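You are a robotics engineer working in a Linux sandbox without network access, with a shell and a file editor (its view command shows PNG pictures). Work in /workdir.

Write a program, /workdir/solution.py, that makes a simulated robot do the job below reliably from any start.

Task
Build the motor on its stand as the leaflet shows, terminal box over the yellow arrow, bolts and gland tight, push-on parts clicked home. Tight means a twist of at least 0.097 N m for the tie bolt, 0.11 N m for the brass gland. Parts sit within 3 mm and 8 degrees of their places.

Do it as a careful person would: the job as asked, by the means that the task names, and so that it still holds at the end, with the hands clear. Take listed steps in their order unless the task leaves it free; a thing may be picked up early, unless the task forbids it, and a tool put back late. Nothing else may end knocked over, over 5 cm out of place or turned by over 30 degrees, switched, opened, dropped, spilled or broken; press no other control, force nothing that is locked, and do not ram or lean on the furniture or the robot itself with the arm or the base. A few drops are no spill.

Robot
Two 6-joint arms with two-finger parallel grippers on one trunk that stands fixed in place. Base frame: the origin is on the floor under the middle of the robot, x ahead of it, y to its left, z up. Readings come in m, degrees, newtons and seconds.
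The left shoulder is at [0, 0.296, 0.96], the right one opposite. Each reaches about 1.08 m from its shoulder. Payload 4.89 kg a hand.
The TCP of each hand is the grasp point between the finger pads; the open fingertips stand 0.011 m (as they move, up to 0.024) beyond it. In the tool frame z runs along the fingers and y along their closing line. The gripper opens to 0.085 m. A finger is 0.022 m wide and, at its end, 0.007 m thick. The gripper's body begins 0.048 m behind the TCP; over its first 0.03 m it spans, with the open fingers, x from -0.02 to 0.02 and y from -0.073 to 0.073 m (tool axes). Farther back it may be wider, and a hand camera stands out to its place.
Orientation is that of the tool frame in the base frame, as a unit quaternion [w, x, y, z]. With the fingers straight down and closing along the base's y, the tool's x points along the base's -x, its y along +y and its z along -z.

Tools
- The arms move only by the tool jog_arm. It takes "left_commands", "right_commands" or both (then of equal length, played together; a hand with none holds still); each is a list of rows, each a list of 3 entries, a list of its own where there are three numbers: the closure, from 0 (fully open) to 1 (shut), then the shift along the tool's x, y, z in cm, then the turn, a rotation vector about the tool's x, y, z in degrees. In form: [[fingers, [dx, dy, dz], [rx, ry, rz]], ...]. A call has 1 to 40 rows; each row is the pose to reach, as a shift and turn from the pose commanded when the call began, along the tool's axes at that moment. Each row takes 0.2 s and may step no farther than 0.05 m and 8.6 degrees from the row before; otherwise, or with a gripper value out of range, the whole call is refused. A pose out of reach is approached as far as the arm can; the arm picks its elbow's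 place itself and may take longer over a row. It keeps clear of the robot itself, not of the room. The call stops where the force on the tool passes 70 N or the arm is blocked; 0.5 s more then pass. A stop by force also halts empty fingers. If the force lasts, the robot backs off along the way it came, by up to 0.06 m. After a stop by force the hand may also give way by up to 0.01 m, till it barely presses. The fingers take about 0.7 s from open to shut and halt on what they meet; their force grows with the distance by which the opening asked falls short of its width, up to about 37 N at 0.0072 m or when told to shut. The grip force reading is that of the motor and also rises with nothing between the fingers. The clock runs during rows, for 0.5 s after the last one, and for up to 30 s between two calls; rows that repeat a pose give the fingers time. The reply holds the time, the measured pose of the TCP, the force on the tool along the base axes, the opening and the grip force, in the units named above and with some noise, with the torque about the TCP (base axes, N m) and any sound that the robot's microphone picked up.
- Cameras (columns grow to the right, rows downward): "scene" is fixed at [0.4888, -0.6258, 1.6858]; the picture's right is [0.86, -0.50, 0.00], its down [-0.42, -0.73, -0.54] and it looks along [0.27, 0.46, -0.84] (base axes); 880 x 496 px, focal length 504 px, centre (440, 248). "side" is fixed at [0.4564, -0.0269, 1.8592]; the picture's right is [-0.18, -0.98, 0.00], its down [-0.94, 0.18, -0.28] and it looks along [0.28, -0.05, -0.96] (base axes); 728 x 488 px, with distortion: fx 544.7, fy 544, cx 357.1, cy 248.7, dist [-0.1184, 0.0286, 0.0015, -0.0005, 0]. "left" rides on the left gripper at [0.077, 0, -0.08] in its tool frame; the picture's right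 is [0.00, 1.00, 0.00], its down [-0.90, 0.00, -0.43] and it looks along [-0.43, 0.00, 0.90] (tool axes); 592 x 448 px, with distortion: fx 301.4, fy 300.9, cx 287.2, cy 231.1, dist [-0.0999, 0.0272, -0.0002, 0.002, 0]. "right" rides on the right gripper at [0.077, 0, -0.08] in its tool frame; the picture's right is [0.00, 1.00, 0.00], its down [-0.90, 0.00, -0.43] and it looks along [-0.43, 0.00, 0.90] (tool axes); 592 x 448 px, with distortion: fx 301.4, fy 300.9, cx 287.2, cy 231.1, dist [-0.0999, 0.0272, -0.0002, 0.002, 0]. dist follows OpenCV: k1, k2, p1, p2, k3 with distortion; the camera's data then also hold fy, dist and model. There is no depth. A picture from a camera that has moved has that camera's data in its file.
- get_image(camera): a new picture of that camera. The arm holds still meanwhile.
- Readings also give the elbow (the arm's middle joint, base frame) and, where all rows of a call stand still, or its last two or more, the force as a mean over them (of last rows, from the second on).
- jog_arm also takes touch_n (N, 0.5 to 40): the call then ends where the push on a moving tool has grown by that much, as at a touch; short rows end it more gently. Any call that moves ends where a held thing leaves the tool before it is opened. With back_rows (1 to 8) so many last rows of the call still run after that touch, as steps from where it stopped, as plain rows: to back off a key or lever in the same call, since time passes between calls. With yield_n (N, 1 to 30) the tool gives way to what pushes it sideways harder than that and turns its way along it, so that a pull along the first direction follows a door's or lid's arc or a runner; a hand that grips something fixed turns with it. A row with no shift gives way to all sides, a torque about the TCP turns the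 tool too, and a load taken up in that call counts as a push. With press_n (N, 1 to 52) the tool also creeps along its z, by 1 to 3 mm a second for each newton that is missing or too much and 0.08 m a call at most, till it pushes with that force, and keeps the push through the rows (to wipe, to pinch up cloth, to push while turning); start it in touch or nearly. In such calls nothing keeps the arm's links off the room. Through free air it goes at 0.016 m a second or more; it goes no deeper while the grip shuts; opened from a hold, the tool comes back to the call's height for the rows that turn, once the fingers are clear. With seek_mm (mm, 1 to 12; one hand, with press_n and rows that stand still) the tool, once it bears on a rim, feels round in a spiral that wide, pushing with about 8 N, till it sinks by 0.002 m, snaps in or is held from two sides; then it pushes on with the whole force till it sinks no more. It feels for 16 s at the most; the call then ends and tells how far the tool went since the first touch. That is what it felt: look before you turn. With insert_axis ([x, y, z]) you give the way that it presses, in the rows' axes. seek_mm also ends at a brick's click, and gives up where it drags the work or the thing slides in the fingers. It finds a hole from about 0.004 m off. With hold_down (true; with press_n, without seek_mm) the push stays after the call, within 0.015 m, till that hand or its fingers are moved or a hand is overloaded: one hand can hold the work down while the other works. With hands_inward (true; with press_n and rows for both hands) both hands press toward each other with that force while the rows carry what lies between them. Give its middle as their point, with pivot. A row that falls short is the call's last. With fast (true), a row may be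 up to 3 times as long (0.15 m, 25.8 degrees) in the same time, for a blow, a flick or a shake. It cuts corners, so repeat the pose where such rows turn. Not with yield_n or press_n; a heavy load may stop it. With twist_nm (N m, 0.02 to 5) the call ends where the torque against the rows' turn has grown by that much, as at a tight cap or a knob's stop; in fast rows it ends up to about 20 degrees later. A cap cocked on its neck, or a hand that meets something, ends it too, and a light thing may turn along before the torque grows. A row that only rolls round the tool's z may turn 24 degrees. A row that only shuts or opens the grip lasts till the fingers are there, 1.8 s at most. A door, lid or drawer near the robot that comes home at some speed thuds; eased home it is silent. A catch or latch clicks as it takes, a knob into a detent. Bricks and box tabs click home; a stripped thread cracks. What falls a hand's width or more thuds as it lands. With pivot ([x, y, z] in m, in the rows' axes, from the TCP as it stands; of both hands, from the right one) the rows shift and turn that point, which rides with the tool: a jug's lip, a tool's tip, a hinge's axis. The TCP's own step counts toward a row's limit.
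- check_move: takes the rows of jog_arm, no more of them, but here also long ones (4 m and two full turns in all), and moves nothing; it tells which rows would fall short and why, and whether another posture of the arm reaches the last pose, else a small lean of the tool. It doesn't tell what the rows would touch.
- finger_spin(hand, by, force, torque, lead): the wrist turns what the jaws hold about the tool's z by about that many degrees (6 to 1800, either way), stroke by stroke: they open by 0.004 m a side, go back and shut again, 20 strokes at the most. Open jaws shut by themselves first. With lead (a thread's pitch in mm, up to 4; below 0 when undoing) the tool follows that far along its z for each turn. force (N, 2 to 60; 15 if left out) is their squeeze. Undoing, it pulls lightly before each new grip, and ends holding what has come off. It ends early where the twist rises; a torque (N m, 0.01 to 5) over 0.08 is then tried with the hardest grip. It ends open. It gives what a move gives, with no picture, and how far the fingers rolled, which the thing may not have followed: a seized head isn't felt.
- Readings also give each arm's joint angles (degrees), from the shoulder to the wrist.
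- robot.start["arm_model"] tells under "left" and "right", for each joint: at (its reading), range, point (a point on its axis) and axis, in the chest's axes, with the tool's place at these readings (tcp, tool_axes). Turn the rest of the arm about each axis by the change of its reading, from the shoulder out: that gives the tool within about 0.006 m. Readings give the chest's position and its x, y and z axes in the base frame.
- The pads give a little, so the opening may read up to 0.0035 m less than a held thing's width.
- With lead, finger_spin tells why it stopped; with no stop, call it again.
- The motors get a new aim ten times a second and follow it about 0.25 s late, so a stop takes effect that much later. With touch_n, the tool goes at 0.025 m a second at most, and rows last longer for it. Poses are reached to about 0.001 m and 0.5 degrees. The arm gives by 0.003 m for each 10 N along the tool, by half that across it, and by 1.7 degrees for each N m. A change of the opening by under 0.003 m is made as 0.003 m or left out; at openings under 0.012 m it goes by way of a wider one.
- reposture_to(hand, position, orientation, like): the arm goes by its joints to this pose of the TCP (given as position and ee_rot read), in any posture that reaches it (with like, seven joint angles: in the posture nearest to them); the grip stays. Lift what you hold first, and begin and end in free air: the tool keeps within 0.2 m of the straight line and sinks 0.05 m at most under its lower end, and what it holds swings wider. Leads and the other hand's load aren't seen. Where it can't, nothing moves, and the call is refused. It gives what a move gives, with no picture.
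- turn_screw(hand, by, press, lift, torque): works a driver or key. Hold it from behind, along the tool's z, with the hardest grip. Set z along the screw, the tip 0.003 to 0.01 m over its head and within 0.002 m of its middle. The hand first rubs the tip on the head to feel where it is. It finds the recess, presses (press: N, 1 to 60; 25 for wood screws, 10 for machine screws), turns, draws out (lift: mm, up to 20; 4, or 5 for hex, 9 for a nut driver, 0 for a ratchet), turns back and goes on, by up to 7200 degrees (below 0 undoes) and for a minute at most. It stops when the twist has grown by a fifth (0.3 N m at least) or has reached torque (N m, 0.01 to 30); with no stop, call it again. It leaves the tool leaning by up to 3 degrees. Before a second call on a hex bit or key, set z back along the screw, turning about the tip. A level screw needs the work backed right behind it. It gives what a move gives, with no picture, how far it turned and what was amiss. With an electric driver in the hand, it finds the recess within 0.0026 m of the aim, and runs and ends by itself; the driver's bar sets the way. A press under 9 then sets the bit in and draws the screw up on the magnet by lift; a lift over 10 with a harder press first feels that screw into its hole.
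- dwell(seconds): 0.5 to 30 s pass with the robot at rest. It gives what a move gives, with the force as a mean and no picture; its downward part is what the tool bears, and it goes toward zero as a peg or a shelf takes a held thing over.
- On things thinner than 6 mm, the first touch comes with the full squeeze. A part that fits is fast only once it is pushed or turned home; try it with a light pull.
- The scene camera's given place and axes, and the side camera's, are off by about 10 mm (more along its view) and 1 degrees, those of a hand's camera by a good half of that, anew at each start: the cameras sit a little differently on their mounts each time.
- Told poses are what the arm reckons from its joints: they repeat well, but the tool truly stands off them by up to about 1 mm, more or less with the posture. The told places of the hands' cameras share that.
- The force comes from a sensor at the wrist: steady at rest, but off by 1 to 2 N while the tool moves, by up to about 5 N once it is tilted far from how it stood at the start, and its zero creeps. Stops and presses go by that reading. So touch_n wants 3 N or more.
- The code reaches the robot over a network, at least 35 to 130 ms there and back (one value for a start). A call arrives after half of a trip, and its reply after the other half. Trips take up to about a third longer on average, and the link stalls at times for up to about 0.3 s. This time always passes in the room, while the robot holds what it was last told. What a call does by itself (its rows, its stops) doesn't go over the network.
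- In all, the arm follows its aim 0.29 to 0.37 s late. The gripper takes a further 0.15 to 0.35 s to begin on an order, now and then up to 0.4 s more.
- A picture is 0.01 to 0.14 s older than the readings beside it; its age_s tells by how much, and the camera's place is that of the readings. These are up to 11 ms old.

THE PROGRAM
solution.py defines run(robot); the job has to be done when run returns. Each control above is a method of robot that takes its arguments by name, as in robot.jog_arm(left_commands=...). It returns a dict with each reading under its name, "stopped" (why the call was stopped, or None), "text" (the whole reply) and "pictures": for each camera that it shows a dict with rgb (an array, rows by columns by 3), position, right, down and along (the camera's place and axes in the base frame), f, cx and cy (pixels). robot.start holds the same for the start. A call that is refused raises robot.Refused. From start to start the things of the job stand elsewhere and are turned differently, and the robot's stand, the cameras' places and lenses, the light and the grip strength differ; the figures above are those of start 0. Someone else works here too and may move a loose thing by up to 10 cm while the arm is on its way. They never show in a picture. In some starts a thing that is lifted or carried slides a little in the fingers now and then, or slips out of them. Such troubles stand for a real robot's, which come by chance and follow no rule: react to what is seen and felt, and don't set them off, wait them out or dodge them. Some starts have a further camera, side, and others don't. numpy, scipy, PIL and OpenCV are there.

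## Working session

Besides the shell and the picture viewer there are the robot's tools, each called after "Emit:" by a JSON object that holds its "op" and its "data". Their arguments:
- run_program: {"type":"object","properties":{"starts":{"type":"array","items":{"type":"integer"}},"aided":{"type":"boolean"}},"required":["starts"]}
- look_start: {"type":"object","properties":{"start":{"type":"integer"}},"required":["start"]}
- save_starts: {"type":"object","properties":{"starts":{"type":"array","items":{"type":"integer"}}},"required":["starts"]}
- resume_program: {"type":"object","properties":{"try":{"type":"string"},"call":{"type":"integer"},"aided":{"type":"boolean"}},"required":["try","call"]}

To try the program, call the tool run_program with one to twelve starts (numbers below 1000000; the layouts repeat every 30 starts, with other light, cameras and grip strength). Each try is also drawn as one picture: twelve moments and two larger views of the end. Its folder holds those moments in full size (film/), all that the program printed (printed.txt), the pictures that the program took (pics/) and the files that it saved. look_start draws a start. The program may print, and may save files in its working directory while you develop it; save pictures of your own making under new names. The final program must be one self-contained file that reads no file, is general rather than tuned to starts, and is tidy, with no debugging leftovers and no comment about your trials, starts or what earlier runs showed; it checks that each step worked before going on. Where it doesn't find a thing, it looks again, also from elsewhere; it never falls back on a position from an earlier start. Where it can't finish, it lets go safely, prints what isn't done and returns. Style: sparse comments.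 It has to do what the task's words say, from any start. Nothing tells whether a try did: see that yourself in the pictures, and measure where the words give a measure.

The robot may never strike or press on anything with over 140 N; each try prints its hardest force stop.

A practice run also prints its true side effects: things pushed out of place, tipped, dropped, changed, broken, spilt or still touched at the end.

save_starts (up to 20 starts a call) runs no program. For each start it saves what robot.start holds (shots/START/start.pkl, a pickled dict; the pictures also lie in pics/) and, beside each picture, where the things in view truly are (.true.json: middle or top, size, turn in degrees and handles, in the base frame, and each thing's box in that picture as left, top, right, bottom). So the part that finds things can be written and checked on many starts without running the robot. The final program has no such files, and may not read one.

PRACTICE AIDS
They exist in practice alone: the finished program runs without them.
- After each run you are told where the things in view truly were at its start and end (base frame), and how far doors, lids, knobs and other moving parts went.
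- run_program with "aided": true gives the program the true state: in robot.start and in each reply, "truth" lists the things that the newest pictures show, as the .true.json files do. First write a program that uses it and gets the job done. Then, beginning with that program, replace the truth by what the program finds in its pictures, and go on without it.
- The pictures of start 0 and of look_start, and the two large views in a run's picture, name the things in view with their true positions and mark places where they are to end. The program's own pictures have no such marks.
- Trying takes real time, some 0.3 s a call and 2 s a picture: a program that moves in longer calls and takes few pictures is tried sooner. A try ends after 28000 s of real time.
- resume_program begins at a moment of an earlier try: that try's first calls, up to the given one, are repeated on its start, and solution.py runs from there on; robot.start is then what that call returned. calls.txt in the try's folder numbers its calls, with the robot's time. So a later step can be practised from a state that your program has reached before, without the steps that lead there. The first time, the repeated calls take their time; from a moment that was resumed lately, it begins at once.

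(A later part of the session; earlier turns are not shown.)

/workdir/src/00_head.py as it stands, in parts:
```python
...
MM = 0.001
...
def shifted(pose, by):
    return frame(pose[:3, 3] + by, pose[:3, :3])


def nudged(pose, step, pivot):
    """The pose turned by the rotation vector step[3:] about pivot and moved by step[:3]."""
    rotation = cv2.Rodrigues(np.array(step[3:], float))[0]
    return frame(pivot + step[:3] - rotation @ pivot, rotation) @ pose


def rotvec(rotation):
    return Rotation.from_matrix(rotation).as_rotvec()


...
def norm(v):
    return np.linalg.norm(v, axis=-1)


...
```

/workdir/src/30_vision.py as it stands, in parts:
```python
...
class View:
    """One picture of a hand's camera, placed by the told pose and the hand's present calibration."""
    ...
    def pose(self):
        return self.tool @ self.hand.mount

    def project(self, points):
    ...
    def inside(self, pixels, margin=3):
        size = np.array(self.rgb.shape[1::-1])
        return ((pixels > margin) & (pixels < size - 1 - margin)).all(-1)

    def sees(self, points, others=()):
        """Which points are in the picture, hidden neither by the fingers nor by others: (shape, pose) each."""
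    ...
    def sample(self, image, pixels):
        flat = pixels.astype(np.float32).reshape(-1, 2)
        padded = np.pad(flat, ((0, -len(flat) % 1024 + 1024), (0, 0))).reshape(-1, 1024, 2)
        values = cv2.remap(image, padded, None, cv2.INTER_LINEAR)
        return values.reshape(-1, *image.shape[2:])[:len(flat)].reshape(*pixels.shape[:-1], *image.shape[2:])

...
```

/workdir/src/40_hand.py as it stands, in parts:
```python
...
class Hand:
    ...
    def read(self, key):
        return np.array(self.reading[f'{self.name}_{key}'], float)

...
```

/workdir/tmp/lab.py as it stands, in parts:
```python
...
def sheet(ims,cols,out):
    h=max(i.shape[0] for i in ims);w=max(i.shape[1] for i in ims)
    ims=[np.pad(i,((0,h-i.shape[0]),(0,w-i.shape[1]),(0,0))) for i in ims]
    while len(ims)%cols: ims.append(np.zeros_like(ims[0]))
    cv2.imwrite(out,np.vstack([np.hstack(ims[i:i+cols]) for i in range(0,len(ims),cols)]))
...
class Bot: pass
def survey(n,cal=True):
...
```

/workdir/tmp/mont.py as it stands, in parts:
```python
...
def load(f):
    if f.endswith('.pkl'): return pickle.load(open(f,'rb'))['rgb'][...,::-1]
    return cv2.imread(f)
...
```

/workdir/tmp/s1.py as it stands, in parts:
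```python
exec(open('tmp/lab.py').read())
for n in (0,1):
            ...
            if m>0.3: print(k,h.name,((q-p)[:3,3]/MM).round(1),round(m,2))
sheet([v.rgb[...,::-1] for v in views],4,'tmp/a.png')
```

```bash
cd /workdir && cat >> tmp/lab.py <<'E'
STARTS=sorted({int(f.split('_start')[1].split('/')[0]) for f in glob.glob('/workdir/runs/*_start*/survey.pkl')})
def ortho(views,z=0.74,s=1/0.0016,xr=(0.58,1.1),yr=(-0.52,0.42)):
    xx,yy=np.meshgrid(np.arange(xr[1],xr[0],-1/s),np.arange(yr[1],yr[0],-1/s),indexing='ij')
    P=np.dstack([xx,yy,0*xx+z]); best=np.full(xx.shape,9.); out=np.zeros(xx.shape+(3,),np.uint8)
    for v in views:
        uv=v.project(P).astype(np.float32); d=norm(P[...,:2]-v.pose[:2,3]); ok=v.inside(uv)&((uv[...,1]<270)|(abs(uv[...,0]-290)<95))&(d<best)
        out[ok]=cv2.remap(v.rgb,uv,None,cv2.INTER_LINEAR)[ok]; best[ok]=d[ok]
    return out[...,::-1].copy()
E
cat > tmp/s2.py <<'E'
exec(open('tmp/lab.py').read())
ims=[]
for n in STARTS:
    hands,views,truth=survey(n)
    im=ortho(views); cv2.putText(im,str(n),(5,20),0,0.7,(0,0,255),2); ims.append(im)
sheet(ims,3,'tmp/a.png')
E
python tmp/s2.py | sed 's/np.float64//g; s/np.int64//g' | cut -c1-170 | sed -E 's/(0\.[0-9]{2})[0-9]+/\1/g'
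```

```text
0 left ((547), (0.07), (0.22)) [-1.  -2.8 -4.4] [-0.18  0.43  0.14] bias [-0.  -0.6  0.4] [0.05 0.13 0.1 ] 1.2
0 right ((371), (0.07), (0.32)) [-4.7 -4.4 -0.5] [-0.14  0.15 -0.2 ] bias [0.4 0.1 1.6] [0.16 0.12 0.16] 1.2
1 left ((400), (0.11), (0.22)) [1.3 2.4 6.5] [-0.03 -0.35 -0.1 ] bias [0.  0.4 0.2] [0.2  0.15 0.09] 1.0
1 right ((282), (0.11), (0.27)) [-1.1  1.9 -2.3] [-0.37  0.23 -0.38] bias [-0.3 -0.   1. ] [0.16 0.15 0.12] 0.9
3 left ((403), (0.07), (0.26)) [ -3.   -0.3 -13.1] [ 0.18 -0.07  0.05] bias [-0.   0.6  0.3] [0.11 0.04 0.23] 1.6
3 right ((213), (0.06), (0.24)) [0.  7.1 0.1] [-0.79  0.31 -0.68] bias [-0.7  0.2  1. ] [0.67 0.62 0.13] 1.2
6 left ((436), (0.13), (0.29)) [-3.5 -3.  -7.2] [-0.76 -0.18 -0.01] bias [-0.4 -0.1  0.2] [0.11 0.16 0.21] 1.3
6 right ((341), (0.15), (0.28)) [-7.2 -4.4 -2.2] [-0.34 -0.43  0.26] bias [-0.  -0.5  1.1] [0.18 0.19 0.17] 0.9
8 left ((387), (0.20), (0.25)) [6.5 0.1 0.6] [-0.22 -0.14 -0.04] bias [-0.3  0.   0.3] [0.17 0.18 0.17] 1.4
8 right ((395), (0.09), (0.25)) [11.2  4.1  1.9] [-0.16  0.35 -0.39] bias [ 0.1 -0.3  1. ] [0.11 0.09 0.21] 1.0
9 left ((298), (0.17), (0.29)) [ 5.4  6.4 -2.1] [ 0.33 -0.03 -0.29] bias [0.1 0.4 0.4] [0.18 0.23 0.19] 1.1
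9 right ((299), (0.07), (0.35)) [ 6.5 -7.   8.3] [-0.22  0.14  0.19] bias [-0.2  0.1  1. ] [0.15 0.13 0.18] 1.2
11 left ((463), (0.08), (0.27)) [-3.6 -3.8 -2.3] [0.09 0.47 0.21] bias [-0.3 -0.5  0.3] [0.14 0.12 0.17] 1.2
11 right ((340), (0.06), (0.32)) [0.5 2.1 1.4] [-0.21  0.57 -0.2 ] bias [ 0.2 -0.2  1.3] [0.12 0.17 0.11] 0.9
16 left ((582), (0.08), (0.24)) [ 2.9 -7.   7.6] [-0.11  0.39  0.07] bias [-0.2  0.3  0.1] [0.1  0.07 0.12] 1.4
16 right ((343), (0.15), (0.28)) [-0.1  6.9 13.5] [-0.04  0.05 -0.31] bias [-0.8 -0.   0.8] [0.8  0.52 0.22] 1.1
19 left ((750), (0.06), (0.23)) [ 1.8 -0.7  2.8] [-0.09  0.52 -0.28] bias [0.4 0.3 0.2] [0.08 0.18 0.1 ] 1.3
19 right ((364), (0.08), (0.37)) [-0.3 -7.5 12.4] [-0.41  0.51  0.33] bias [-0.3  0.3  1.2] [0.21 0.22 0.13] 1.2
22 left ((435), (0.11), (0.39)) [-2.5  6.9  1.2] [-0.69  0.17 -0.32] bias [-0.8 -0.8 -0.1] [1.17 0.93 0.23] 1.4
22 right ((168), (0.10), (0.38)) [1.4 3.6 3. ] [-0.64  0.34 -0.83] bias [0.3 0.  1.5] [0.15 0.19 0.18] 1.0
24 left ((413), (0.07), (0.33)) [ 1.4 -5.   8.2] [-0.31 -0.24  0.6 ] bias [-0.2 -0.2  0.2] [0.13 0.11 0.16] 1.5
24 right ((296), (0.10), (0.31)) [ 2.8  5.  15.5] [ 0.03  0.18 -0.36] bias [ 0.2 -0.2  1.2] [0.18 0.12 0.15] 0.9
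25 left ((469), (0.13), (0.25)) [-1.1 -2.3 -2.4] [ 0.05 -0.63 -0.62] bias [0.3 0.3 0.2] [0.13 0.16 0.12] 1.7
25 right ((432), (0.10), (0.25)) [ 0.5  2.  -0.7] [ 0.32  0.04 -0.33] bias [-0.2  0.3  0.8] [0.19 0.13 0.17] 1.4
```

View /workdir/tmp/a.png

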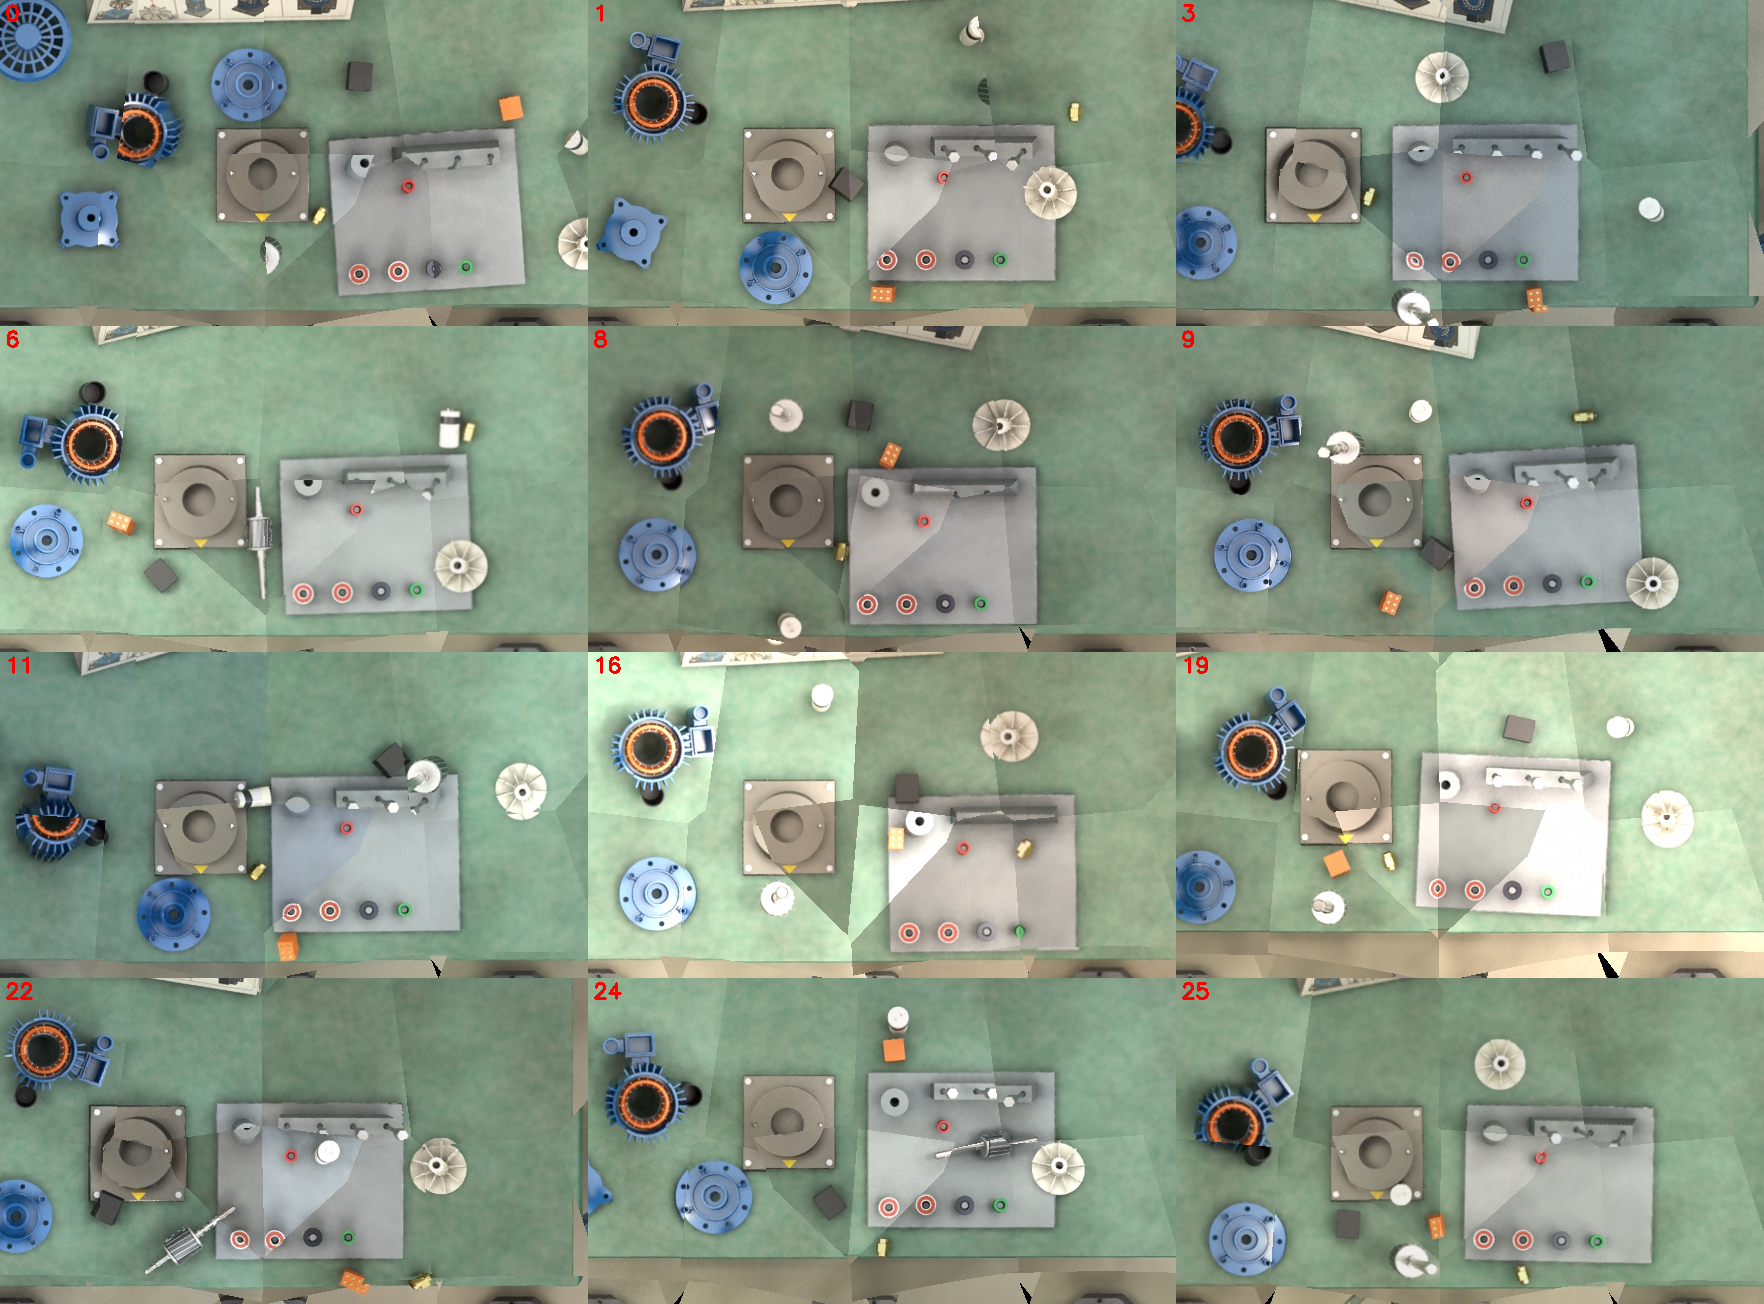

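```bash
cd /workdir && cat >> tmp/lab.py <<'E'
KIND={'motor flange':'flange','stator frame':'stator','rear shield':'shield','small rotor':'rotor','sealed bearing':'bearing','preload washer':'washer','shaft seal':'seal','motor capacitor':'capacitor','terminal block':'block','tie bolt':'bolt','brass gland':'gland','terminal box lid':'lid'}
E
cat > tmp/s3.py <<'E'
exec(open('tmp/lab.py').read())
for n,k in ((3,'right'),(16,'right'),(22,'left')):
    hands,views,truth=survey(n); print(n,(np.array(hands[k].biases)/MM).round(1).tolist())
def lin(rgb): return np.log(rgb.astype(float)+8)
C={}
for n in STARTS:
    hands,views,truth=survey(n)
    for v in views:
        rgb=v.rgb.reshape(-1,3).astype(float); g=rgb[(rgb[:,1]>rgb[:,0]*1.1)&(rgb[:,1]>rgb[:,2]*1.03)]
        ref=np.median(g,0); v.ref=ref
    print(n,[v.ref.astype(int).tolist() for v in views[1::3]])
    pts=[]
    for t in truth:
        k=KIND[t['name']]; c=np.array(t['centre']); top=t['foot_top_z'][1]
        if k in('lid','block','gland'): pts.append((k,c))
        if k=='capacitor' and t['tilt']<5: pts.append((k,[c[0]+0.009,c[1],top]))
        if k=='flange': pts.append((k,[c[0]+0.028,c[1],0.733]))
        if k=='shield': pts.append((k,[c[0]+0.03,c[1],0.737]))
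        if k=='seal': pts.append((k,[c[0]+0.0085,c[1],top])); pts.append(('tray',[c[0]+0.04,c[1],0.735]))
        if k=='washer': pts.append((k,[c[0]+0.011,c[1],top]))
        if k=='bearing': pts.append((k,[c[0]+0.011,c[1],top]))
    for k,p in pts:
        for v in views:
            p=np.array(p,float).reshape(1,3)
            if v.sees(p)[0] and norm(p[0,:2]-v.pose[:2,3])<0.3:
                c=lin(v.sample(v.rgb,v.project(p))[0])-lin(v.ref)
                C.setdefault(k,[]).append((c.mean(),c[0]-c[1],c[2]-c[1]))
for k,c in C.items(): print(k,len(c),np.percentile(c,[5,50,95],axis=0).T.round(2).tolist())
E
python tmp/s3.py
```

```text
3 [[-0.8, -0.9, 0.7], [-1.2, 0.1, 0.9], [-1.3, -0.1, 0.7], [-0.7, 1.1, 1.0], [-0.0, 0.5, 1.0], [0.7, 0.3, 1.0]]
16 [[-0.9, -1.0, 0.5], [-1.2, -0.4, 0.4], [-1.2, -0.4, 0.8], [-0.7, 0.4, 0.9], [0.6, 0.4, 0.9], [0.7, 0.3, 1.0]]
22 [[-1.0, 0.8, 0.1], [-1.7, -0.4, -0.4], [-1.6, -0.2, -0.2], [-0.7, -2.0, -0.4], [0.9, -1.6, 0.2], [1.3, -1.1, 0.1]]
0 [[115, 141, 119], [121, 148, 126], [130, 156, 130], [114, 134, 112]]
1 [[122, 145, 119], [136, 161, 132], [130, 152, 125], [125, 145, 119]]
3 [[113, 138, 117], [131, 160, 136], [108, 140, 123], [102, 130, 114]]
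6 [[166, 199, 167], [148, 178, 149], [132, 160, 135], [143, 172, 145]]
8 [[114, 134, 109], [102, 121, 98], [117, 140, 117], [104, 122, 102]]
9 [[140, 161, 136], [134, 154, 131], [121, 150, 129], [119, 146, 126]]
11 [[112, 143, 127], [110, 141, 127], [133, 167, 142], [122, 152, 128]]
16 [[183, 214, 179], [183, 214, 179], [147, 167, 136], [138, 156, 127]]
19 [[128, 149, 121], [157, 182, 148], [206, 234, 194], [199, 224, 185]]
22 [[126, 158, 135], [115, 143, 123], [117, 141, 118], [115, 136, 113]]
24 [[134, 162, 134], [126, 154, 127], [136, 166, 140], [123, 150, 126]]
25 [[128, 153, 126], [115, 137, 112], [139, 167, 138], [122, 145, 119]]
flange 43 [[-0.49, 0.03, 0.38], [-0.38, 0.01, 0.15], [0.25, 0.37, 0.56]]
shield 36 [[-0.4, 0.09, 0.56], [-0.47, -0.04, 0.19], [0.17, 0.4, 0.58]]
bearing 126 [[-0.14, -0.01, 0.14], [0.55, 0.78, 0.89], [-0.01, 0.02, 0.07]]
washer 53 [[-0.85, -0.3, 0.07], [0.13, 0.16, 0.19], [0.19, 0.24, 0.27]]
seal 39 [[-0.13, -0.0, 0.1], [-0.41, -0.35, -0.26], [-0.25, -0.21, -0.14]]
tray 53 [[0.17, 0.29, 0.36], [0.13, 0.16, 0.17], [0.14, 0.16, 0.18]]
capacitor 36 [[0.26, 0.58, 0.67], [0.13, 0.19, 0.22], [0.12, 0.14, 0.19]]
block 56 [[-0.18, 0.12, 0.43], [0.26, 0.59, 0.79], [-0.55, -0.32, -0.05]]
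gland 54 [[0.01, 0.39, 0.61], [0.15, 0.22, 0.32], [-0.34, -0.18, 0.13]]
lid 59 [[-0.69, -0.42, -0.22], [0.16, 0.2, 0.22], [0.1, 0.13, 0.16]]
```

```bash
cd /workdir && cat > tmp/s4.py <<'E'
exec(open('tmp/lab.py').read())
for n in (3,16,22,0,25):
    f=sorted(glob.glob(f'/workdir/runs/*_start{n}/survey.pkl'))[-1]; d=pickle.load(open(f,'rb')); b=Bot(); b.start=d['start']
    for k in('left','right'):
        h=Hand(b,k); T=[];Cm=[]
        for name,pic,reading,tr in d['views']:
            if name!=k: continue
            h.reading=reading; T.append(h.pose); Cm.append(View(pic,h).told)
        def res(x):
            out=[]
            for t,c in zip(T,Cm):
                p=shifted(t@nudged(np.eye(4),x[:6],np.zeros(3)),x[6:9]); p[:3,:3]=cv2.Rodrigues(x[9:])[0]@p[:3,:3]
                out.append(np.r_[(p-c)[:3,3]/MM,np.degrees(rotvec(p[:3,:3].T@c[:3,:3]))])
            return np.r_[np.ravel(out),x[2]*300,x[11]*10]
        s=least_squares(res,np.zeros(12),x_scale=MM); x=s.x; r=s.fun[:-2].reshape(-1,6)
        print(n,k,(x[:3]/MM).round(2),np.degrees(x[3:6]).round(2),(x[6:9]/MM).round(2),np.degrees(x[9:]).round(2),r[:,:3].std().round(2),r[:,3:].std().round(3),pic['f'])
print(d['views'][2][2]['left_ee_rot'],d['views'][2][2]['left_position'])
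E
python tmp/s4.py
```

```text
3 left [-0.05 -0.03  0.01] [ 0.02 -0.02  0.03] [-0.01  0.55  0.32] [ 0.07 -0.01  0.05] 0.15 0.027 301.4
3 right [ 0.93  0.05 -0.13] [-0.01 -0.02  0.14] [-0.37  0.03  0.7 ] [0.01 0.   0.17] 0.13 0.033 301.4
16 left [ 0.04 -0.04 -0.1 ] [ 0.01 -0.02 -0.21] [-0.22  0.29 -0.  ] [-0.03 -0.01 -0.19] 0.09 0.038 301.4
16 right [ 0.91 -0.01  0.63] [ 0.03 -0.   -0.08] [-0.32 -0.24  1.32] [-0.05  0.   -0.04] 0.15 0.045 301.4
22 left [ 1.52 -0.02  0.24] [ 0.01 -0.03  0.1 ] [-0.21 -0.53  0.02] [ 0.   -0.    0.07] 0.12 0.046 301.4
22 right [-0.13  0.08  0.18] [-0.01 -0.05 -0.05] [ 0.25 -0.03  1.65] [ 0.01 -0.   -0.06] 0.15 0.037 301.4
0 left [-0.02 -0.06  0.06] [-0.01 -0.03  0.14] [-0.06 -0.61  0.4 ] [-0.02  0.02  0.08] 0.09 0.022 301.4
0 right [-0.05 -0.13 -0.06] [ 0.02 -0.01 -0.  ] [0.35 0.04 1.43] [ 0.02  0.01 -0.07] 0.13 0.038 301.4
25 left [ 0.04 -0.11  0.19] [ 0.02 -0.06 -0.12] [0.31 0.28 0.32] [ 0.06 -0.   -0.22] 0.12 0.037 301.4
25 right [-0.15 -0.17  0.01] [-0.02 -0.04  0.02] [-0.19  0.33  0.91] [ 0.04  0.01 -0.12] 0.11 0.031 301.4
[-0.002, 0.083, 0.997, 0.0] [0.7616, 0.1192, 1.0307]
```

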